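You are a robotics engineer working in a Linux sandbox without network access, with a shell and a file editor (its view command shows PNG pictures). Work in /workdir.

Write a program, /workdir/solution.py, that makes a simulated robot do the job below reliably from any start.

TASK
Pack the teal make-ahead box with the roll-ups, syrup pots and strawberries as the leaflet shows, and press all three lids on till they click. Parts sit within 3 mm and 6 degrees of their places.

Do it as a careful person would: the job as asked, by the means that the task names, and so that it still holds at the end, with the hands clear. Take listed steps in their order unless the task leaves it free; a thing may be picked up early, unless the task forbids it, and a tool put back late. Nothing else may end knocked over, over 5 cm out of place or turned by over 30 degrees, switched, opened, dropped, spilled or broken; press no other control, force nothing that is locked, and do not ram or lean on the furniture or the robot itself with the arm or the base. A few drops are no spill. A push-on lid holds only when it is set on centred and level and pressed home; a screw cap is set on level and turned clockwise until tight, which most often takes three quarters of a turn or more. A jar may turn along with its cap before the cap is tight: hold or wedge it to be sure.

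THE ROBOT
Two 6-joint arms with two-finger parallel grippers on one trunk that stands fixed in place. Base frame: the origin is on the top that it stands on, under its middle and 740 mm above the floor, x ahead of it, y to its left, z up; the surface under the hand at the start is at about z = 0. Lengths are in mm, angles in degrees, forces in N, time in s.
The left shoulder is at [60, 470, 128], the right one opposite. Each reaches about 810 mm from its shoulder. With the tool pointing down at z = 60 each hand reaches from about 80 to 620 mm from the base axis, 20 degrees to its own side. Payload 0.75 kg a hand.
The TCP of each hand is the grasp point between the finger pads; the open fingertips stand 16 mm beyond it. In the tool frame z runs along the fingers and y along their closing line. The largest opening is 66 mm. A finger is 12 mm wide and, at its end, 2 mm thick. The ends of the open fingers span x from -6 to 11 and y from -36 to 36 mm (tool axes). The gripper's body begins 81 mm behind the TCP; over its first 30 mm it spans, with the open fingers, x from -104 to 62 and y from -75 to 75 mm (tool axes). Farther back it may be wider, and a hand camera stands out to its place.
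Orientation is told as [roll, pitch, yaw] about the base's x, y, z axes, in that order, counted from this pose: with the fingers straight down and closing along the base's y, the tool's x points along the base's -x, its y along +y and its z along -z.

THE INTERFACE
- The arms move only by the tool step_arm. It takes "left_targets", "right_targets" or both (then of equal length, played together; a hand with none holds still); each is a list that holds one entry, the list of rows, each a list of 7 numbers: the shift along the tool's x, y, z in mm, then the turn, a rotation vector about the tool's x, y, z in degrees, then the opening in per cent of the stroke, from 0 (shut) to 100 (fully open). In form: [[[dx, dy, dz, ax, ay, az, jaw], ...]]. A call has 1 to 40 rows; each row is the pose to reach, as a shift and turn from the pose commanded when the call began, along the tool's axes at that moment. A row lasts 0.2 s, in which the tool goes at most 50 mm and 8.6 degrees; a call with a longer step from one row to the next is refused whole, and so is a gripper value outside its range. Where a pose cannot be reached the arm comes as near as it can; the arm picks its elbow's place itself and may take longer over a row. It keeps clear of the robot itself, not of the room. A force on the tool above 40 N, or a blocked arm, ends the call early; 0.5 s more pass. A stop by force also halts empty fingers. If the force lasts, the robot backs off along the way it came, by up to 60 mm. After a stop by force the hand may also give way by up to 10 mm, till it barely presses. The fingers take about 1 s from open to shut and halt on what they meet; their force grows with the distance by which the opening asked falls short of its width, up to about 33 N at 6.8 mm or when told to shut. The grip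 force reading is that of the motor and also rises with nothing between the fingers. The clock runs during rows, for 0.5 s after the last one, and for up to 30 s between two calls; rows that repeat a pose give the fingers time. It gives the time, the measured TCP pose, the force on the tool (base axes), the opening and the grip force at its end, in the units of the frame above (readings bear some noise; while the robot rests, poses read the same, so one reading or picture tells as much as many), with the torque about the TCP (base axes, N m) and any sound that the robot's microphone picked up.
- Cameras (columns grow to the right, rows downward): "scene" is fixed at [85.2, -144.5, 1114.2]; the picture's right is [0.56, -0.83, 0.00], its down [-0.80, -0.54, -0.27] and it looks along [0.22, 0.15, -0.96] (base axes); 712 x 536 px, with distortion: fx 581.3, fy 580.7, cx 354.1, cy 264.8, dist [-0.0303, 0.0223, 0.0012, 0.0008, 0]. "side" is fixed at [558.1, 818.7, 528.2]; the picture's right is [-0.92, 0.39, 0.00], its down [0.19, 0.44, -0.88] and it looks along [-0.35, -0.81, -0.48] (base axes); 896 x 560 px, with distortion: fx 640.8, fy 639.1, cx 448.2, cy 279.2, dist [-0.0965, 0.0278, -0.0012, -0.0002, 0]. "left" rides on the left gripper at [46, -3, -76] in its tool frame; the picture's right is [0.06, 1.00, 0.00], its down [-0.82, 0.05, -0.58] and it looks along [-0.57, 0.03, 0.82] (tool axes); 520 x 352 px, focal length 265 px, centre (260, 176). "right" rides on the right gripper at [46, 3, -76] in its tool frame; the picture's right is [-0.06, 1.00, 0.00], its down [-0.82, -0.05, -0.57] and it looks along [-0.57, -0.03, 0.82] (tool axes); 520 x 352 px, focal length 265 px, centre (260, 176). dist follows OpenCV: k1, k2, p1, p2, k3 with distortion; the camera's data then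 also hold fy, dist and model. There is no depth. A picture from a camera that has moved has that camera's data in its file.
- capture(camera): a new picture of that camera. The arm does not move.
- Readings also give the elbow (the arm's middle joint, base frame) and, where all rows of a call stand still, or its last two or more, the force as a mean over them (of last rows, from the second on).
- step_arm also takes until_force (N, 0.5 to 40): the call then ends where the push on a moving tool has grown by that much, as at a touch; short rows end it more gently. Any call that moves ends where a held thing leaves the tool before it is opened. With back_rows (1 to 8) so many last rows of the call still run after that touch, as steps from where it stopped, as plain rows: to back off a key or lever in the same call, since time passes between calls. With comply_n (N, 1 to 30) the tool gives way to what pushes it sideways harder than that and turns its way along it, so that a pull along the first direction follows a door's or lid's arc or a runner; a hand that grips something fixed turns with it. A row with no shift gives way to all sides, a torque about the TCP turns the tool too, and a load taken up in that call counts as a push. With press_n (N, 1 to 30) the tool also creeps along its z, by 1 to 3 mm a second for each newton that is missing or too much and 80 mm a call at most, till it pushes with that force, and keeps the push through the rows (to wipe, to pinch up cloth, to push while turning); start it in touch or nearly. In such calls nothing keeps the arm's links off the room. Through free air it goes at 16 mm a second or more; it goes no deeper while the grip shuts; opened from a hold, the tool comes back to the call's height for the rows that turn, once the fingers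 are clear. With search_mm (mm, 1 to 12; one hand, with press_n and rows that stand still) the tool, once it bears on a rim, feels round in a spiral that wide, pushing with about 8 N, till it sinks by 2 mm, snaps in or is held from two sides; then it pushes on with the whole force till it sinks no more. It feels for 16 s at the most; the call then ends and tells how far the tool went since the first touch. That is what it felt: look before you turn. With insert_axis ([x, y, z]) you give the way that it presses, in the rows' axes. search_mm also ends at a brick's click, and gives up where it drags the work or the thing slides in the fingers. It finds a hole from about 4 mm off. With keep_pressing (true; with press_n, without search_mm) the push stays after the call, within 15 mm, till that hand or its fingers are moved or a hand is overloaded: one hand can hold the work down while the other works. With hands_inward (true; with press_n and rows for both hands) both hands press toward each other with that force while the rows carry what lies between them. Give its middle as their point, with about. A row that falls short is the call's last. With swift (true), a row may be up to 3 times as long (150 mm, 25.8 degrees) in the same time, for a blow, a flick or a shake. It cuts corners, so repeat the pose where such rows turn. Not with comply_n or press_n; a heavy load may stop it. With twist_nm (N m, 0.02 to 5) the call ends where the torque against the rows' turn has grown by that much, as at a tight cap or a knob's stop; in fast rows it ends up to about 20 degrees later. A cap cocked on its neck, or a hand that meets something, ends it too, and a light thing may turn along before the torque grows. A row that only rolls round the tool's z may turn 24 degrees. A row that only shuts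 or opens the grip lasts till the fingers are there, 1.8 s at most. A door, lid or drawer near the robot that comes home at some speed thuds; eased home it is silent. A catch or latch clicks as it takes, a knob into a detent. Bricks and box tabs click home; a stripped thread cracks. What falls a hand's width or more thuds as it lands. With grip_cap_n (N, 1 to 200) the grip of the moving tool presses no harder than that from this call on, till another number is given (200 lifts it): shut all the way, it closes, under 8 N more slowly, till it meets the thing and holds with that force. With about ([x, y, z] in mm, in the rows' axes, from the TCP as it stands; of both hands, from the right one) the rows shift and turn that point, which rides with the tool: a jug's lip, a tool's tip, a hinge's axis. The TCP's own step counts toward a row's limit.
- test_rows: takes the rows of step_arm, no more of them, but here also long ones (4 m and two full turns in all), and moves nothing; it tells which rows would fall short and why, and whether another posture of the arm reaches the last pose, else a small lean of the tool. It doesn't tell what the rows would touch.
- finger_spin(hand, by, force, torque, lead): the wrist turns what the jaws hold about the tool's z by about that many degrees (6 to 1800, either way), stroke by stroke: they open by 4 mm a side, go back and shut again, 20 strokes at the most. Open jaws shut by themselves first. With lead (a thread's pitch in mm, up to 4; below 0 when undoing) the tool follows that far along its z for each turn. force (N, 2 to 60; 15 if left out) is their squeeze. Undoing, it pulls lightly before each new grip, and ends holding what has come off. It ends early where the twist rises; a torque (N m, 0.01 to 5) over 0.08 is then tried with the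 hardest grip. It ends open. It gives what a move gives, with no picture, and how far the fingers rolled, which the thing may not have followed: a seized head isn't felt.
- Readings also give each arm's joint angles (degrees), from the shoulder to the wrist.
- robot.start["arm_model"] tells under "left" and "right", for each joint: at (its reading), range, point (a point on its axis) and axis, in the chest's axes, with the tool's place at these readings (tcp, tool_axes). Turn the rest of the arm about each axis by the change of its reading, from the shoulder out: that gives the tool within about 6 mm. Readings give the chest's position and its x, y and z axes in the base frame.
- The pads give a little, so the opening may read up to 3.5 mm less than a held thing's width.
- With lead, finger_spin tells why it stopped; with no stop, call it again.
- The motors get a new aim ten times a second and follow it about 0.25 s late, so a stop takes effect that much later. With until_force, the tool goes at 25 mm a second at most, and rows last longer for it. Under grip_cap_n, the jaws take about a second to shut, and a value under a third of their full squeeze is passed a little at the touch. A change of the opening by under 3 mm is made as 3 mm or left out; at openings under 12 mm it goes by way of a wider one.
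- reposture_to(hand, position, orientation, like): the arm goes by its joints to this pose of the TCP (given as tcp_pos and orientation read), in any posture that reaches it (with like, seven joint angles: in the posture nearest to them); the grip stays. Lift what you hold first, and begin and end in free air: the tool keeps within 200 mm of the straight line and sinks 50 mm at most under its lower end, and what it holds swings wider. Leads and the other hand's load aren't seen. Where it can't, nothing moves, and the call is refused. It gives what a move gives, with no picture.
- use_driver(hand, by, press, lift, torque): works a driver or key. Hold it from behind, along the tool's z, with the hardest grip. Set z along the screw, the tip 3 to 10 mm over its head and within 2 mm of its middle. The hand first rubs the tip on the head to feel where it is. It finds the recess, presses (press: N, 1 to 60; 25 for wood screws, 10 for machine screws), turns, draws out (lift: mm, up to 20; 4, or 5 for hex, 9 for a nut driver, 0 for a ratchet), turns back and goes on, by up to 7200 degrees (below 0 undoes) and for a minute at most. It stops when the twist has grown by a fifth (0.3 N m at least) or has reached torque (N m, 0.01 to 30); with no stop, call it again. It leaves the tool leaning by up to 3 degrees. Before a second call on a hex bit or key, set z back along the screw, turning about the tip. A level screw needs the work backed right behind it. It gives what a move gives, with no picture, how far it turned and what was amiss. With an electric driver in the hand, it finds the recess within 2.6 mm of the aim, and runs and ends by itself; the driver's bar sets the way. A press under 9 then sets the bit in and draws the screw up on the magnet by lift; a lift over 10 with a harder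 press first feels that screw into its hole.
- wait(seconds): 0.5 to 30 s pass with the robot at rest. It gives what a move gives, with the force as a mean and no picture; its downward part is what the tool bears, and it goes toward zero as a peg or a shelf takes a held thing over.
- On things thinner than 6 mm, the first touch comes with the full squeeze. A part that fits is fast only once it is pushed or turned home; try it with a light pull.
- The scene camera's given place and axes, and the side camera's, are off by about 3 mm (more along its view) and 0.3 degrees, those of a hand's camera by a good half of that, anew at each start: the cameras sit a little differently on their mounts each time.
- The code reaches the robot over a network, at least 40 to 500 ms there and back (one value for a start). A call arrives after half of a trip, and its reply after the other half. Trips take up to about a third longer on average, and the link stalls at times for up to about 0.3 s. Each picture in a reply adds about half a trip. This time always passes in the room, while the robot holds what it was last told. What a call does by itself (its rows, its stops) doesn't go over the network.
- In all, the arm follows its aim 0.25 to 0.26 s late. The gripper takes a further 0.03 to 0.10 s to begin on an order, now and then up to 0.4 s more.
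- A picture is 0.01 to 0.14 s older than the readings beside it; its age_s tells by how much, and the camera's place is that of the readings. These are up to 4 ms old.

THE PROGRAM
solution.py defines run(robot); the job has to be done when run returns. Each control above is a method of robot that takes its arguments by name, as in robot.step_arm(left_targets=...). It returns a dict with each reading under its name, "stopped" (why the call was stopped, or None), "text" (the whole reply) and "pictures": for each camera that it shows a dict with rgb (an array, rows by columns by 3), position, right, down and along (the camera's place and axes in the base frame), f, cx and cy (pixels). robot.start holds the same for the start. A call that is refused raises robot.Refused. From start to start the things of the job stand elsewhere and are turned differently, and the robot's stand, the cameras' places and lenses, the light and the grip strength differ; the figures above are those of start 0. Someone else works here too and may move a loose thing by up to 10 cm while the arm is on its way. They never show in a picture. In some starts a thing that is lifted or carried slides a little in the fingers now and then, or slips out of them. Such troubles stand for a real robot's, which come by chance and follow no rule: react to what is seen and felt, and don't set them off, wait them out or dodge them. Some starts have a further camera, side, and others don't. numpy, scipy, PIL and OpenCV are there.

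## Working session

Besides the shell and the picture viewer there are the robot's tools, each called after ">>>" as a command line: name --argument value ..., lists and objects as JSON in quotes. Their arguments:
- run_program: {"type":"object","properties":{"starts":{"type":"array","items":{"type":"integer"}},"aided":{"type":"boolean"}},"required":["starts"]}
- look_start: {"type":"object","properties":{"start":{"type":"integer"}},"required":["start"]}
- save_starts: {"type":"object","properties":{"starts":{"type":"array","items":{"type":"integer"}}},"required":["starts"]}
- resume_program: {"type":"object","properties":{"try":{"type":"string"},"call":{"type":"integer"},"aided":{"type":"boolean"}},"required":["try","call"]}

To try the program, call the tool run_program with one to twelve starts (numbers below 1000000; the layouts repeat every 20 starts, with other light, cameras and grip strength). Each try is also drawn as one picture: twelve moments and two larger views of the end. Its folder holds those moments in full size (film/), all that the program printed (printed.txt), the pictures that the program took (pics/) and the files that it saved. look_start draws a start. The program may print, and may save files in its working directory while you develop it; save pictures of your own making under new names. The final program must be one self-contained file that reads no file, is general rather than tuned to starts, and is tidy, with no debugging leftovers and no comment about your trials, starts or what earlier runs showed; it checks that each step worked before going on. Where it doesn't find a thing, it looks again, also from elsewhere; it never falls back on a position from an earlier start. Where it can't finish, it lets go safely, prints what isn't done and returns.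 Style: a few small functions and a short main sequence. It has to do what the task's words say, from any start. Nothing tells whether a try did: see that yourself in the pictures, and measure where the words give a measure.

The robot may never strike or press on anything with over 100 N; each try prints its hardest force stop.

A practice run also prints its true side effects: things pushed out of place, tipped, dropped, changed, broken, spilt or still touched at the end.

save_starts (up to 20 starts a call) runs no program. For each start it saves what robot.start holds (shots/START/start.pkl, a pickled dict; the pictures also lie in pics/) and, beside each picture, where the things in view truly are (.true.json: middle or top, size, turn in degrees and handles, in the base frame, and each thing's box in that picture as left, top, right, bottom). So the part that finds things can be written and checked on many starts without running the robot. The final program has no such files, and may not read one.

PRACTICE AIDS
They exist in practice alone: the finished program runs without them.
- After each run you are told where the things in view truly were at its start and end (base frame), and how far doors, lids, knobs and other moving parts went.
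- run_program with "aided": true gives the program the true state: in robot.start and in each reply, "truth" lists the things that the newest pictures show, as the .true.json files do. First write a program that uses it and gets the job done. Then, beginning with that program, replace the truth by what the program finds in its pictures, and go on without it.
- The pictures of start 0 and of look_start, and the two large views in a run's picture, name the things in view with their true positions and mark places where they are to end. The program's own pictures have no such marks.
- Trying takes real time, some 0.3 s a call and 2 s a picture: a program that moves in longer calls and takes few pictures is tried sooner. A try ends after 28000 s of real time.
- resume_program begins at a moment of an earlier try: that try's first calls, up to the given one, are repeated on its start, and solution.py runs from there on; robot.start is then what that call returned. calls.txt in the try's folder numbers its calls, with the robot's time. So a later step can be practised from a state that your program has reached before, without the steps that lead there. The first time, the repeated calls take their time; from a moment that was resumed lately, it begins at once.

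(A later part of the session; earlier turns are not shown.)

```bash
cd /workdir && ls dev dev/src && wc -l dev/src/*.py && cat dev/mk.sh && cat dev/src/g_job.py
```

```text
dev:
b1.py
berry.py
bias.py
breach.py
btilt.py
byaw.py
c1.py
c2.py
cal55.py
caldata.py
calfit.py
calrep.py
calres.py
cap.py
case.py
cases.py
checks.py
dbg.py
ed.py
er.py
ex1.py
ex2.py
ex3.py
ex4.py
ex_roll.py
exlib.py
f1.py
fit.py
graze.py
heap.py
heldroll.py
hints.py
inner.py
ins.py
jl.py
k1.py
k2.py
k3.py
k4.py
kin_test.py
lag.py
lag2.py
lag3.py
leaf.py
leaf2.py
leaf3.py
lv.py
mk.sh
multi.py
multi2.py
old
ov.py
p1.py
p125.py
p2.py
p3.py
p4.py
plot.py
potdbg.py
potpic.py
pots.py
pots2.py
pots3.py
pots4.py
q1.py
q2.py
q3.py
q4.py
q5.py
q6.py
r1.py
r2.py
r3.py
r4.py
reachmap.py
rebuild.py
recall.py
relbias.py
release.py
replay.py
rolldata.py
rolltint.py
s1.py
s2.py
s3.py
scene.py
score.py
seen.py
seg.sh
settle.py
settle2.py
sheet.py
slide2.py
slide3.py
slides.py
src
stats.py
sum.py
surv.py
surv2.py
survey.py
t1.py
t10.py
t11.py
t12.py
t13.py
t14.py
t15.py
t2.py
t3.py
t4.py
t5.py
t6.py
t7.py
t8.py
t9.py
tint2.py
tint3.py
tints.py
tool.py
tp.py
tr.sh
tray.py
tray2.py
v0.py
why.py
x1.py
x2.py

dev/src:
a_geometry.py
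b_vision.py
c_parts.py
d_belief.py
e_arm.py
f_room.py
g_job.py
  172 dev/src/a_geometry.py
  206 dev/src/b_vision.py
  202 dev/src/c_parts.py
   70 dev/src/d_belief.py
  234 dev/src/e_arm.py
  250 dev/src/f_room.py
  519 dev/src/g_job.py
 1653 total
#!/bin/bash
cd /workdir; cat dev/src/*.py dev/dbg.py > solution.py && cd w && python3 -c "import sys; sys.path.insert(0,'..'); import solution" && awk 'length>120{print FILENAME": "FNR}' ../dev/src/*.py


# ---------------------------------------------------------------- finding

STATIONS = [(x, y, 10) for x, n in ((120, 2), (260, 3), (400, 3)) for y in 150 * np.arange(-n, n + 1)]
VIEWS = [(40, 42, 290), (0, 55, 350), (-36, 55, 350), (-40, 42, 290)]     # swerve, slant and distance


def visit(room, arm, target, *view):
    """Points a hand's camera at a target as well as it can, the other hand being out of the way."""
    other, tool = room.other(arm), arm.overview(target, *view)
    if apart(other.pose, tool) < 280:
        other.park()
    arm.jaw = STROKE
    if arm.strain(tool) < 1.3:
        with suppress(Setback):
            arm.travel(tool)


def spot(room, thing, target, swerve=0):
    """Looks for a thing round a point, with the free hand that gets there best."""
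    arm = min(room.free_arms(), key=lambda arm: arm.strain(arm.overview(target)))
    visit(room, arm, target, swerve)
    return room.look(arm.side, thing)[thing]


def whereabouts(room, thing):
    """Points at which to seek a lost thing: its last place, those that the scene camera hints at, the whole table."""
    last = (*thing.place()[:2, 3], 10)
    if thing.place()[2, 3] > -50:
        yield last
    for arm in room.arms.values():
        arm.park()
    hints = [sighting.place for sighting in room.sightings(room.capture("scene"), thing)[:3]]
    thing.hunches = thing.hunches[:1] + hints
    yield from (hint[:3, 3] for hint in hints)
    yield from sorted(STATIONS, key=lambda station: norm(np.subtract(station, last)))


def find(room, thing):
    """Seeks a thing if it is lost; a find counts once a second look, centred on it, bears it out."""
    for arm in room.arms.values():
        load = room.load(arm)
        if load and not thing.known and not room.look(room.other(arm).side, thing)[thing] and load.kind is LID:
            put_back(room, arm)
    targets = whereabouts(room, thing)
    while not thing.known:
        target = next(targets, None)
        if target is None:
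            raise Stuck(f"the {thing.kind.name} is nowhere to be seen")
        if spot(room, thing, target):
            thing.hunches = [thing.place()]
            thing.lose()
            spot(room, thing, thing.place()[:3, 3], 40)


def calibrate(room, arm):
    """Looks at the box from several sides, till each of them agrees with the others."""
    agreed = 0
    for view in VIEWS * 3:
        find(room, room.box)
        visit(room, arm, carried(room.box.place(), (0, 0, 30)), *view)
        agreed = agreed + 1 if room.calibrate_arm(arm) else 1
        if agreed == len(VIEWS):
            return


def survey(room):
    """Finds the things from above, calibrates the arms, and has each find borne out from near by."""
    for arm in room.arms.values():
        arm.park()
        room.calibrate_mount(arm.side)
    room.look("scene", *room.things)
    for arm in room.arms.values():
        calibrate(room, arm)
        visit(room, arm, room.box.place()[:3, 3] + np.multiply(SHOULDERS[arm.side], (0, 0.65, 0)))
        room.look(arm.side)
        arm.park()
    for thing in room.things:
        if thing.kind is not TRAY:
            if thing.rough and not spot(room, thing, thing.place()[:3, 3]):
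                thing.lose()
            find(room, thing)


# ---------------------------------------------------------------- planning

CARRY = 80                # how high the underside of a carried thing is


@dataclass(eq=False)
class Seat:
    """Where a part belongs, on the part in the seat base or else on the table."""

    kind: Kind
    base: object
    pose: np.ndarray
    meet: float           # from this far above it, the part may touch something
    drop: float = -1      # this far above it, the part is let go
    play: float = 3       # how far it may lie off sideways
    stress: tuple = (1, 1)  # how much a miss along x and along y counts
    snaps: bool = False
    thing: Thing = None
    lead: tuple = (0, 0)  # how far it is aimed off, against the misses so far
    tries: int = 0
    done: bool = False

    def place(self):
        """Its pose in the room; where a loose base lies off its own place, it meets that halfway."""
        if not self.base:
            return self.pose
        base = upright(self.base.thing.place(), 0)
        off = (self.base.place() - base)[:2, 3] if self.base.drop > 0 else np.zeros(2)
        return level(*off / 2) @ base @ self.pose

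    def bases(self):
        return [*self.base.bases(), self.base.thing] if self.base else []

    def jostle(self):
        """Allows for what it stands on having been nudged."""
        for base in self.bases():
            base.loosen(base.kind.doubt(0.8, 0, 0))

    def tool(self, turn, height=0):
        """The pose of the tool that holds the part here."""
        return self.place() @ level(*self.lead, height, turn) @ inv(self.thing.pose)

    def offset(self):
        """How far the part is off: sideways, upward at its highest end, and in angle."""
        kind, T = self.kind, inv(self.place()) @ self.thing.place()
        cosine = max(min(level(yaw=turn)[:3, k] @ T[:3, k] for k in kind.axes) for turn in kind.turns)
        ends = kind.shape.bounds[-1, :2] * (1, 2 in kind.axes)
        angle = np.degrees(np.arccos(min(cosine, 1)))
        return np.array([norm(T[:2, 3] * self.stress), T[2, 3] + abs(T[2, :2]) @ ends, angle])

    def aim_off(self):
        """Makes up for a small miss the next time."""
        miss = (inv(self.place()) @ self.thing.place())[:2, 3] * np.minimum(self.stress, 1) ** 2
        if norm(miss) < 4:
            self.lead = np.clip(self.lead - 0.6 * miss, -2, 2)

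    def filled(self, margin=0):
        return (self.offset() < np.add((self.play, 3.5, 4.5), np.multiply((0.2, 0, 0.3), self.tries)) + margin).all()

    def nearly_filled(self):
        return self.drop > 0 and (self.offset() < (15, 4, 35)).all()

    def upset(self):
        """Whether the empty box has been moved well away, or a part that lies loose in its seat has been nudged."""
        if not self.base:
            return self.done and not self.thing.bears() and not self.filled(15)
        return self.done and self.drop > 0 and not (self.thing.known and self.filled(0.5))


def free_spot(room):
    """The place for the box, clear of other things, where both hands reach it best."""
    slab = Shape([BOX.shape.bounds], 8)
    spots = [level(x, y, 0, -90) for x, y in product(range(175, 330, 5), range(-65, 130, 5))]
    spots.sort(key=lambda spot: apart(spot, level(195, 5)))
    return next((spot for spot in spots if room.clearance(slab, spot, room.box) > 12), upright(room.box.place(), 0))


def elbow_room(room, thing, tool, jaw):
    """How near the hand comes to the neighbours of a thing."""
    return room.clearance(hand_shape(round(jaw)), tool, thing)


def jaw_for(room, thing, tool):
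    """The widest opening round a thing that its neighbours allow."""
    jaws = np.minimum(thing.kind.width + np.array([16, 12, 9, 6, 4]), STROKE)
    gaps = np.array([elbow_room(room, thing, tool, jaw) for jaw in jaws])
    return jaws[np.argmax(gaps >= min(2, gaps.max() - 0.3))]


def awkwardness(room, arm, thing, tool):
    strain = max(arm.strain(tool), arm.strain(raised(tool, CARRY)))
    if strain > 1.3:
        return 10 * strain
    gaps = np.array([elbow_room(room, thing, tool, thing.kind.width + more) for more in (-2, 7)])
    return strain ** 4 + (np.maximum(5 - gaps, 0) ** 2).sum() / 60


def swerve_cost(arm, A, B):
    """A small cost for how far the wrist rolls between two tool poses."""
    return abs(joint_angles(arm.side, A)[5] - joint_angles(arm.side, B)[5]) / 1500


def options(room, thing, goal, leans):
    """The cost of each arm and grip for taking a part from where it is to a goal."""
    for arm, grip in product(room.free_arms(), thing.kind.grips(leans)):
        grips = [level(yaw=turn) @ grip for turn in thing.kind.turns]
        ends = [(awkwardness(room, arm, thing, goal @ grip), goal @ grip) for grip in grips]
        ends = sorted(ends, key=lambda end: end[0])[:4]
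        for grip in grips:
            tool = upright(thing.place()) @ grip
            cost = awkwardness(room, arm, thing, tool) + min(c + swerve_cost(arm, tool, end) for c, end in ends)
            cost += apart(tool, arm.pose) / 2000 + swerve_cost(arm, arm.pose, tool) / 2
            cost += 0.3 * sum(norm(twist(inv(tool) @ failed)) < 20 for failed in thing.tried)
            yield cost + 0.2 * norm(grip[:2, 2]), arm, grip


def plan(room, seat):
    """The best arm and grip, and whether they take the part to its seat or only out of a corner of the box."""
    thing = seat.thing
    plans = [(*option, True) for option in options(room, thing, seat.place(), seat.kind.leans)]
    if thing.parent and thing.origin is not None and seat.offset()[0] > 4:
        plans += [(cost + 2, *way, False) for cost, *way in options(room, thing, thing.origin, seat.kind.slants)]
    return min(plans, key=lambda option: option[0])[1:]


# ---------------------------------------------------------------- handling

def backed(tool, height):
    """The tool drawn back along its axis till its tips are at least this high."""
    return tool @ pose((0, 0, max(0, height - carried(tool, PAD)[2]) / tool[2, 2]))


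def watch(room, arm, seat, busy=None):
    """Posts a hand where it sees a seat from the side; parks it if it holds something or would be in the way."""
    post = arm.viewpoint((*seat.place()[:2, 3], 50), -110 * np.sign(SHOULDERS[arm.side][1]), 55, 350)
    if room.load(arm) or busy is not None and apart(post, busy) < 150:
        arm.park()
    elif norm(arm.miss(post)) > 25:
        arm.jaw = STROKE
        arm.travel(post)


def inspect(room, arm, seat, verdict=None):
    """Measures a part at its seat with the hand over it and with the other one.

    Tells whether the part is seen, plainly missing (False) or neither, counting in an earlier verdict.
    """
    part, bases = seat.thing, seat.bases()
    near = room.look(arm.side, *bases, part)
    far = room.look(room.other(arm).side, *bases, *[part] * (part.held() or not near.get(part)))
    if part.held():
        room.measure(room.shots[arm.side], part)
        if part.pose[2, 2] > -0.82:
            put_back(room, arm)
            raise Setback(f"the {part.kind.name} has tipped in the fingers")
    hidden = part.kind is LID and room.box.covers(part.place())
    insist(room.box, hidden or either(near.get(room.box), far.get(room.box)) is not False)
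    return either(verdict, near.get(part), far.get(part))


def either(*verdicts):
    return max((verdict for verdict in verdicts if verdict is not None), default=None)


def insist(thing, there):
    if not there:
        thing.lose()
        raise Setback(f"the {thing.kind.name} is not where it was")


def approach(room, arm, seat, grip):
    """Brings the open hand over a part and measures it, from high and from low."""
    thing = seat.thing
    thing.tried.append(upright(thing.place()) @ grip)
    hover = backed(thing.tried[-1], thing.span_z()[1] + 85)
    watch(room, room.other(arm), seat, hover)
    arm.jaw = STROKE
    arm.travel(min(hover @ pose((35, 0, 0)), hover, key=lambda tool: max(arm.strain(tool), 0.9)))
    verdict = room.look(arm.side, *thing.ancestors(), thing)[thing]
    insist(thing, verdict or thing.parent)
    arm.move(backed(upright(thing.place()) @ grip, max(CARRY, thing.span_z()[1] + 18)))
    if thing.parent:
        insist(thing, inspect(room, arm, seat, verdict) is not False)
    else:
        insist(thing, room.look(arm.side, thing)[thing])


def grasp(room, arm, thing, grip):
    """Closes the hand on the thing below it."""
    kind, tool = thing.kind, upright(thing.place()) @ grip
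    arm.set_jaw(jaw_for(room, thing, tool))
    arm.move(backed(tool, thing.span_z()[1] + 5), pace=8, until_force=15)
    insist(thing, room.look(arm.side, thing)[thing] is not False)
    tool = upright(thing.place()) @ grip
    arm.move(tool, pace=5, touch=True, until_force=15)
    if norm(arm.miss(tool)) > 4.5:
        raise Setback(f"the fingers do not get round the {kind.name}")
    arm.set_jaw(0, grip_cap_n=kind.squeeze)
    if not kind.fills(arm.opening):
        raise Setback(f"the fingers have missed the {kind.name}")
    if thing.origin is None or not thing.parent:
        thing.origin = upright(thing.place())
    thing.hold(arm, grip)


def pick_up(room, arm, thing, grip):
    grasp(room, arm, thing, grip)
    arm.move(raised(arm.pose, 25), pace=6, touch=True)
    room.look(arm.side, thing)


def wiggle(arm, goal, radius):
    """Circles the tips round a goal, by the wrist alone."""
    angles = np.arange(1, 13) * np.pi / 5
    sizes = np.degrees(radius / 240) * np.r_[0.5, np.ones(9), 0.5, 0]
    turns = sizes[:, None] * np.c_[np.sin(angles), np.cos(angles), 2 * np.sin(1.5 * angles)]
    arm.move(*[goal @ pose((0, 0, -WRIST)) @ pose(turn=turn) @ pose((0, 0, WRIST)) for turn in turns], touch=True)


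def carry(room, arm, seat):
    """Brings the part in a hand just over its seat; gives the turn in which it will go in."""
    thing = seat.thing
    turn = min(seat.kind.turns, key=lambda turn: awkwardness(room, arm, thing, seat.tool(turn))
               + swerve_cost(arm, arm.pose, seat.tool(turn)))
    top = CARRY - seat.pose[2, 3] - seat.kind.bottom
    arm.move(raised(arm.pose, max(0, CARRY - thing.span_z()[0])), pace=10, touch=True)
    aside = [220 * np.sign(SHOULDERS[arm.side][1])] * (seat.kind is LID)    # the lid will hide the box
    for y in [*aside, 0]:
        arm.move(level(y=y) @ seat.tool(turn, top), pace=15)
        watch(room, room.other(arm), seat)
        inspect(room, arm, seat)
    thing.hunches = [seat.place() @ level(yaw=turn)]
    for height in (seat.meet + 14, seat.meet + 4):
        arm.move(seat.tool(turn, min(height, top)), pace=6)
    inspect(room, arm, seat)
    if not thing.kind.fills(arm.opening):
        raise Setback(f"the {thing.kind.name} has left the fingers")
    return turn


def lower(room, arm, seat, turn, height):
    """Takes the part in a hand down to a height over its seat, wiggling it if it catches."""
    for radius in (0, 1, 1.8, 2.6, 3.4):
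        goal = seat.tool(turn, height)
        if radius:
            wiggle(arm, goal, radius)
        else:
            arm.move(goal, pace=3, touch=True)
        arm.steer(goal)
        if height > seat.meet:
            return
        if radius or height > seat.meet - 6.5 or height == seat.drop > 0:
            seat.jostle()
            inspect(room, arm, seat)
        if not seat.base or seat.offset()[1] < max(height, 1.5) + 1.5 + 1.5 * seat.tries:
            return
    raise Setback(f"the {seat.kind.name} does not go in")


def insert(room, arm, seat):
    """Takes the part in a hand to its seat and lowers it in, in steps too short to push hard."""
    seat.tries = min(seat.tries + 1, 4)
    turn = carry(room, arm, seat)
    for height in [seat.meet + 2, *np.arange(seat.meet - 5.5, seat.drop + 1, -7), seat.drop]:
        lower(room, arm, seat, turn, height)
        if seat.drop < 0 and height < seat.meet and seat.offset()[0] > seat.play + 0.5 + 0.5 * seat.tries:
            raise Setback(f"the {seat.kind.name} goes in beside its slot")
    if seat.drop > 0:
        arm.settle(seat.tool(turn, seat.drop))
    leave(room, arm, seat)


def let_go(room, arm, thing, z, base=None):
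    """Opens the fingers round a thing, which settles at about the height z, and draws them back."""
    arm.set_jaw(jaw_for(room, thing, arm.pose))
    doubt = BOX.doubt(3, 0.3, 0.15) if thing is room.box else thing.kind.doubt(1.2, 0.8, 0.8)
    thing.rest(upright(thing.place(), z), doubt, base)
    arm.move(backed(arm.pose, max(CARRY, thing.span_z()[1] + 18)), pace=8, touch=True)


def leave(room, arm, seat):
    let_go(room, arm, seat.thing, seat.pose[2, 3], seat.base and seat.base.thing)
    seat.jostle()


def shift(room, arm, seat, grip):
    """Moves a part that lies loose in its seat to its place, the fingers no deeper than when they let it go."""
    if seat.tries > 1:
        seat.aim_off()
    seat.tries = min(seat.tries + 1, 4)
    grasp(room, arm, seat.thing, raised(grip, seat.drop))
    turn = min(seat.kind.turns, key=lambda turn: abs(wrap(heading(seat.tool(turn)) - heading(arm.pose))))
    arm.move(raised(arm.pose, 3.5), seat.tool(turn, 3.5), pace=2, touch=True)
    seat.jostle()
    inspect(room, arm, seat)
    arm.settle(seat.tool(turn, 2.5))
    leave(room, arm, seat)


def put_back(room, arm):
    """Sets what a hand holds down where it lay outside the box."""
    thing = room.load(arm)
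    height = arm.pose[2, 3] + CARRY - thing.span_z()[0]
    arm.travel(thing.origin @ inv(thing.pose), height, pace=10, touch=True)
    let_go(room, arm, thing, thing.origin[2, 3])


def press(room, arm, seat):
    """Presses on the middle of a lid with the shut fingers, harder and harder till it clicks."""
    lid = seat.thing
    tools = [level(*carried(lid.place(), (0, 0, lid.kind.top)), yaw) @ DOWN @ pose(-np.array(PAD)) for yaw in ROUND]
    tool = min(tools, key=lambda tool: max(arm.strain(tool), 0.7) + swerve_cost(arm, arm.pose, tool)
               - elbow_room(room, lid, tool, 8) / 50)
    arm.jaw = 8
    arm.move(backed(tool, lid.span_z()[1] + 40))
    arm.move(raised(tool, 4), pace=6)
    arm.move(raised(tool, -3), pace=3, touch=True)
    for force in (20, 26, 30):
        if not arm.clicked:
            arm.send([arm.aim] * 25, press_n=force)
    arm.draw_back(80)
    seat.jostle()
    return arm.clicked


def recover(room):
    """After a setback: notes what has left the fingers, and draws low hands back."""
    for arm in room.arms.values():
        thing = room.load(arm)
        if thing:
            arm.set_jaw(0)
            if not thing.kind.fills(arm.opening):
                thing.lose()
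        if carried(arm.pose, PAD)[2] < CARRY + 30:
            if arm.jaw == 0 and not room.load(arm):
                arm.set_jaw(arm.opening + 9)
            arm.draw_back(70)


def attempt(room, seat):
    """Takes the next step toward filling a seat."""
    thing = seat.thing
    find(room, thing)
    if thing.held():
        return insert(room, thing.parent, seat)
    arm, grip, direct = plan(room, seat)
    approach(room, arm, seat, grip)
    if seat.filled():
        seat.done = not seat.snaps or room.clicked() or press(room, arm, seat)
        if seat.done:
            return
        arm, grip, direct = plan(room, seat)
        approach(room, arm, seat, grip)
    if direct and seat.nearly_filled():
        return shift(room, arm, seat, grip)
    pick_up(room, arm, thing, grip)
    return insert(room, arm, seat) if direct else put_back(room, arm)


def fill(room, seat, taken):
    """Gets a part that isn't taken into a seat, trying again after setbacks."""
    spare = [thing for thing in room.things if thing.kind is seat.kind and thing not in taken]
    seat.thing = seat.thing or min(spare, key=lambda thing: (not thing.known, apart(thing.place(), seat.place())))
    seat.done = False
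    for arm in room.arms.values():
        arm.clicked = False
    for _ in range(10):
        try:
            find(room, room.box)
            if seat.base and seat.base.upset():
                fill(room, seat.base, taken)
            attempt(room, seat)
        except Setback as trouble:
            print("Setback:", trouble)
            recover(room)
        if seat.done:
            seat.thing.tried, seat.lead = [], (0, 0)
            return
    raise Stuck(f"the {seat.kind.name} could not be put in place")


# ---------------------------------------------------------------- the job

def leaflet():
    """The seats in the leaflet's order."""
    box = Seat(BOX, None, level(), 10, play=15)
    rack = Seat(RACK, box, level(-54, 0.5, 4.3), 51.7, drop=2.5, play=1, stress=(0.7, 1.1))
    pots = [Seat(POT, box, level(83.2, y, 4.4), 6.6) for y in (47, -47)]
    return [box, Seat(LONG, box, level(8.7, 0, 4, 90), 38.5, play=2),
            Seat(SHORT, box, level(61.1, 0, 4), 38.5, play=2), rack,
            *[Seat(ROLL, rack, level(0, y, 20.5), 9, drop=3, play=1.4, stress=(1, 0.3))
              for y in (64.15, -64.15, 26.1, -26.1)],
            *pots, *[Seat(CAP, pot, level(z=30.8), 6.2, snaps=True) for pot in pots],
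            *[Seat(BERRY, box, level(36.6, y, 4, 90), 9, drop=3.2, play=1.6) for y in (47, -47)],
            Seat(LID, box, level(z=49), 7, play=6, snaps=True)]


def review(room, seats):
    """Measures the parts that lie loose in the box once more, with each hand from above."""
    loose, verdicts = [seat.thing for seat in seats if seat.drop > 0], []
    for arm in room.arms.values():
        visit(room, arm, carried(room.box.place(), (0, 0, 30)), 0, 20, 240)
        verdicts.append(room.look(arm.side, room.box, *loose))
    for thing in loose:
        if either(*[seen[thing] for seen in verdicts]) is False:
            thing.lose()


def finish(room):
    """Sets down whatever is still held, and parks the hands."""
    for arm in room.arms.values():
        try:
            if room.load(arm):
                put_back(room, arm)
            arm.park()
        except Setback as trouble:
            print("Setback:", trouble)


def run(robot):
    room, seats = Room(robot), leaflet()
    try:
        survey(room)
        seats[0].pose = free_spot(room)
        for seat in seats:
            if seat.kind is LID:
                review(room, seats)
            for due in [*filter(Seat.upset, seats), seat]:
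                fill(room, due, [other.thing for other in seats])
    except (Setback, Stuck) as trouble:
        print("Stopped:", trouble)
    finish(room)
    undone = [seat.kind.name for seat in seats if not seat.done]
    print("Not done: " + ", ".join(undone) if undone else "The box is packed and its three lids have clicked.")
```

```bash
cd /workdir && cat dev/src/f_room.py
```

```text
# ---------------------------------------------------------------- looking

Shot = namedtuple("Shot", "camera view hands")
Sighting = namedtuple("Sighting", "score sure place doubt")


class Thing(Link):
    def __init__(self, belief, kind):
        super().__init__(belief, level(300, 0, -100), np.zeros((6, 6)), vague=kind.vague)
        self.kind, self.known = kind, False
        self.slacks = []          # covariances of what may befall it unseen, the likeliest first
        self.rough = False        # only the scene camera has told its place
        self.origin = None        # where it was taken from
        self.hunches = []         # poses at which to try it when it is lost
        self.tried = []           # the tool poses in which a hand has come for it in vain

    def rest(self, place, doubt, parent=None):
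        """Takes it to stand free at about this place in the room."""
        self.restart(inv(parent.place()) @ place if parent else place, doubt, parent)
        self.slacks = [self.kind.doubt(5, 0, 0)]
        if self.kind is not BOX and not parent:
            self.slacks.append(self.kind.doubt(5, 4, 5))

    def lose(self):
        self.rest(self.place(), np.zeros((6, 6)))
        self.known = False

    def span_z(self):
        """The heights of its lowest and its highest point."""
        heights = carried(self.place(), np.vstack(self.kind.body.corners))[:, 2]
        return heights.min(), heights.max()

    def covers(self, place):
        """Whether a place lies within its bounds, seen from above."""
        return (abs((inv(self.place()) @ place)[:2, 3]) < self.kind.body.bounds[-1, :2]).all()

    def overlaps(self, place, other):
        """Whether at this place it would take up the same room as a thing that cannot bear it."""
        bearers = [TRAY] + [BOX, RACK] * (self.origin is not None) + [POT] * (self.kind is CAP)
        if self in other.ancestors() or other.kind in bearers and other.kind is not self.kind:
            return False
        T = inv(other.place()) @ place
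        return other.kind.encloses(self.kind, T) or self.kind.encloses(other.kind, inv(T))

    def hold(self, arm, grip):
        """Takes it to be centred between the fingers, which have closed at about this grip."""
        kind, pinch = self.kind, adjoint(grip @ pose(PAD) @ level(z=-self.kind.past))
        off = twist(inv(arm.place()) @ self.place() @ grip) * (1, 0, 1, 0, 1, 0)
        doubt = variances(0.7, 0.2, 0.7, 0.4, 1, 0.3 if kind.squeeze > 10 else 1)
        self.restart(nudged(np.eye(4), off) @ inv(grip), pinch @ doubt @ pinch.T, arm)
        self.tried = []
        self.slacks = [pinch @ variances(4.5, 0.3, 5.5, *np.multiply(kind.swing, k)) @ pinch.T for k in (1, 3)]

    def held(self):
        return isinstance(self.parent, Arm)

    def bears(self):
        return any(link.parent is self for link in self.belief.links)

    def shape(self):
        """Its shape, flattened if it is soft and between the fingers."""
        if not (self.kind.soft and self.held()):
            return self.kind.shape
        flat, turn = np.clip(self.parent.opening / self.kind.width, 0.7, 1), self.pose[:3, :3]
        return Shape([solid @ turn.T * (1, flat, flat ** -0.5) @ turn for solid in self.kind.solids])


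class Room:
    """The robot, its cameras and the things round it."""

    def __init__(self, robot):
        self.robot, self.belief = robot, Belief()
        self.arms = {side: Arm(robot, side, self.belief) for side in SHOULDERS}
        self.cameras = {side: Link(self.belief, arm.mount, variances(2, 2, 2.5, 0.25, 0.25, 0.25), arm)
                        for side, arm in self.arms.items()}
        self.cameras["scene"] = Link(self.belief, View(robot.start["pictures"]["scene"]).told_pose,
                                     variances(0, 0, 10, 0, 0, 0))
        self.things = [Thing(self.belief, kind) for kind in KINDS for _ in range(kind.count)]
        self.box = next(thing for thing in self.things if thing.kind is BOX)
        self.shots = {}           # the newest of each camera

    def other(self, arm):
        return next(other for other in self.arms.values() if other is not arm)

    def load(self, arm):
        return next((thing for thing in self.things if thing.parent is arm), None)

    def free_arms(self):
        return [arm for arm in self.arms.values() if not self.load(arm)]

    def clicked(self):
        return any(arm.clicked for arm in self.arms.values())

    def known(self, but=None):
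        return [thing for thing in self.things if thing.known and thing is not but]

    def capture(self, name):
        view = View(self.robot.capture(camera=name)["pictures"][name])
        if name in self.arms:
            self.arms[name].take_reading(view.told_pose @ inv(self.arms[name].mount))
        hands = [(arm, Shape(both_fingers(FINGER, arm.opening) + HAND, 100)) for arm in self.arms.values()]
        self.shots[name] = Shot(self.cameras[name], view, hands)
        return self.shots[name]

    def calibrate_mount(self, side):
        """The open fingers show how a hand's camera sits on its mount."""
        arm, shot = self.arms[side], self.capture(side)
        fingers = Link(self.belief, np.eye(4), np.zeros((6, 6)), arm)
        T, _, doubt = self.belief.between(shot.camera, fingers)
        fit = match(shot.view, Shape(both_fingers(FINGER_OUTLINE, arm.opening)), [black], T, doubt)
        if fit and fit.share > 0.6:
            self.belief.update(shot.camera, fingers, fit)

    def calibrate_arm(self, arm):
        """Measures the box with a hand's camera; tells whether that agrees with what was believed of the arm."""
        shot, doubt = self.capture(arm.side), self.belief.doubt.copy()
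        narrow = self.fit(shot, self.box)
        arm.loosen(ARM_DOUBT)
        self.box.loosen(BOX.doubt(4, 0, 0))
        wide = self.fit(shot, self.box)
        agrees = not (narrow and wide) or wide.score < narrow.score + 0.13 and narrow.surprise < 20
        if agrees:
            self.belief.doubt = doubt
        seen = self.measure(shot, self.box)
        if seen is False:
            self.box.lose()
        return agrees and seen

    def fit(self, shot, thing, slack=0):
        back = inv(shot.camera.place())
        covers = [(other.kind.body, back @ other.place(), 0.7) for other in self.known(but=thing)]
        covers += [(shape, back @ arm.place(), 1.0) for arm, shape in shot.hands]
        T, _, doubt = self.belief.between(shot.camera, thing)
        return match(shot.view, thing.shape(), thing.kind.tints, T, doubt + slack, covers)

    def measure(self, shot, thing, slacks=()):
        """True if a thing is seen, False if it is plainly missing, else None.

        It is taken to have moved within the first slack if that fits clearly better,
        and within a later one only if nothing else fits.
        """
        best, taken = self.fit(shot, thing), 0
        if best is None:
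            return None
        seen = max(best.share, best.score) > 0.5 and best.surprise < 20
        for slack in slacks:
            fit = self.fit(shot, thing, slack)
            gain = fit and min(50, best.length / 3.3) * (fit.score - best.score) - (fit.surprise - best.surprise) / 2
            if fit and fit.share > 0.62 and fit.score > 0.5 and gain > 6:
                best, taken, seen = fit, slack, True
            if seen:
                break
        if not seen:
            return False if best.share < 0.35 and best.score < 0.5 else None
        thing.loosen(taken + thing.rough * thing.kind.doubt(30, 0, 0))
        thing.rough = False
        self.belief.update(shot.camera, thing, best)
        return True

    def align(self, shot, tray):
        """Corrects the place of a tray, whose rim is too unclear to correct the camera by."""
        fit = self.fit(shot, tray)
        if fit and fit.share > 0.8 and fit.length > 300 and fit.surprise < 7:
            tray.rest(upright(shot.camera.place() @ fit.pose, 0), TRAY.doubt(5, 0.4, 0.2))

    def look(self, name, *focus):
        """Measures what a camera sees and seeks the lost things in focus; tells what was seen."""
        shot, seen = self.capture(name), {}
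        in_turn = sorted(self.known(), key=lambda t: (t is not self.box, t in focus[-1:], t not in focus))
        for thing in in_turn if name in self.arms else ():
            if thing.kind is TRAY:
                self.align(shot, thing)
            else:
                seen[thing] = self.measure(shot, thing, thing.slacks if thing in focus else ())
        for thing in focus:
            if not thing.known:
                seen[thing] = self.seek(shot, thing)
        return seen

    def clearance(self, shape, T, but):
        """How near a shape at T comes to the things in the room."""
        gaps = [15]
        for thing in self.known(but):
            body, there = thing.kind.body, inv(thing.place()) @ T
            if but not in thing.ancestors():
                gaps += [body.gap(carried(there, shape.points)), shape.gap(carried(inv(there), body.points))]
        return min(gaps)

    def standing(self, kind, x, y, yaw):
        """The pose of a thing that stands here on the table, a tray or the box."""
        floor = TRAY_FLOOR * any(other.kind is TRAY and other.covers(level(x, y)) for other in self.known())
        if self.box.known and self.box.covers(level(x, y)):
            floor = 49 if kind is LID else 4
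        return level(x, y, floor * (1.7 if kind is ROLL else 1) - kind.bottom, yaw)

    def vacant(self, thing, place):
        return not any(thing.overlaps(place, other) for other in self.known())

    def guesses(self, thing, eye, place):
        """The poses, with their covariances, in which a thing would look from the point eye as it does at this place.

        What has been carried may have fallen on top of what the box holds.
        """
        kind = thing.kind
        options = [(place, kind.doubt(5, 2.5 if kind is ROLL else 0.4, 0.2))]
        taken = any(other.kind is kind and other.covers(place) for other in self.known())
        if thing.origin is not None and self.box.known and self.box.bears() and not taken:
            ray = eye - carried(place, kind.shape.bounds.mean(0))
            heaps = [pose(ray * height / ray[2]) @ place for height in (16, 32, 48)]
            options += [(heap, kind.doubt(5, 5, 8)) for heap in heaps if self.box.covers(heap)]
        return [(guess @ level(yaw=twin), doubt) for (guess, doubt), twin in product(options, kind.twins)
                if self.vacant(thing, guess @ level(yaw=twin))]

    def sight(self, shot, thing, guess, doubt):
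        """How well a lost thing fits near a guess."""
        thing.rest(guess, doubt)
        fit = self.fit(shot, thing)
        if fit is None:
            return Sighting(0, False, guess, doubt)
        place = shot.camera.place() @ fit.pose
        place = place if doubt[3, 3] > 1 else upright(place, guess[2, 3])
        vacant = self.vacant(thing, place)
        return Sighting(fit.score * vacant, vacant and max(fit.share, fit.score) > 0.55, place, doubt)

    def sightings(self, shot, thing):
        """The best fit of a lost thing at each hunch and at each likely place, the best of them first."""
        kind, camera, last = thing.kind, shot.camera.place(), thing.place()
        places = thing.hunches + [self.standing(kind, *place) for place in likely_places(shot.view, camera, kind)]
        groups = filter(None, (self.guesses(thing, camera[:3, 3], place) for place in places))
        found = []
        for rank, group in enumerate(islice(groups, len(thing.hunches) + max(5, 18 // len(kind.twins)))):
            if thing is self.box and thing.origin is not None:
                group = [guess for guess in group if abs(wrap(heading(guess[0]) - heading(last))) <= 90]
            best = max((self.sight(shot, thing, *guess) for guess in group), key=lambda sighting: sighting.score)
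            found.append(best._replace(score=best.score - 0.05 * min(rank, 3)))
        thing.rest(last, np.zeros((6, 6)))
        return sorted(found, key=lambda sighting: -sighting.score)

    def seek(self, shot, thing):
        """Takes a lost thing to be where it fits best, if it fits well enough."""
        best = next((sighting for sighting in self.sightings(shot, thing) if sighting.sure), None)
        if best is None:
            return False
        thing.rest(best.place, best.doubt, self.box if self.box.known and self.box.covers(best.place) else None)
        thing.known, thing.rough, thing.hunches = True, thing is not self.box, []
        if shot.camera.parent:
            self.measure(shot, thing)
        return True
```

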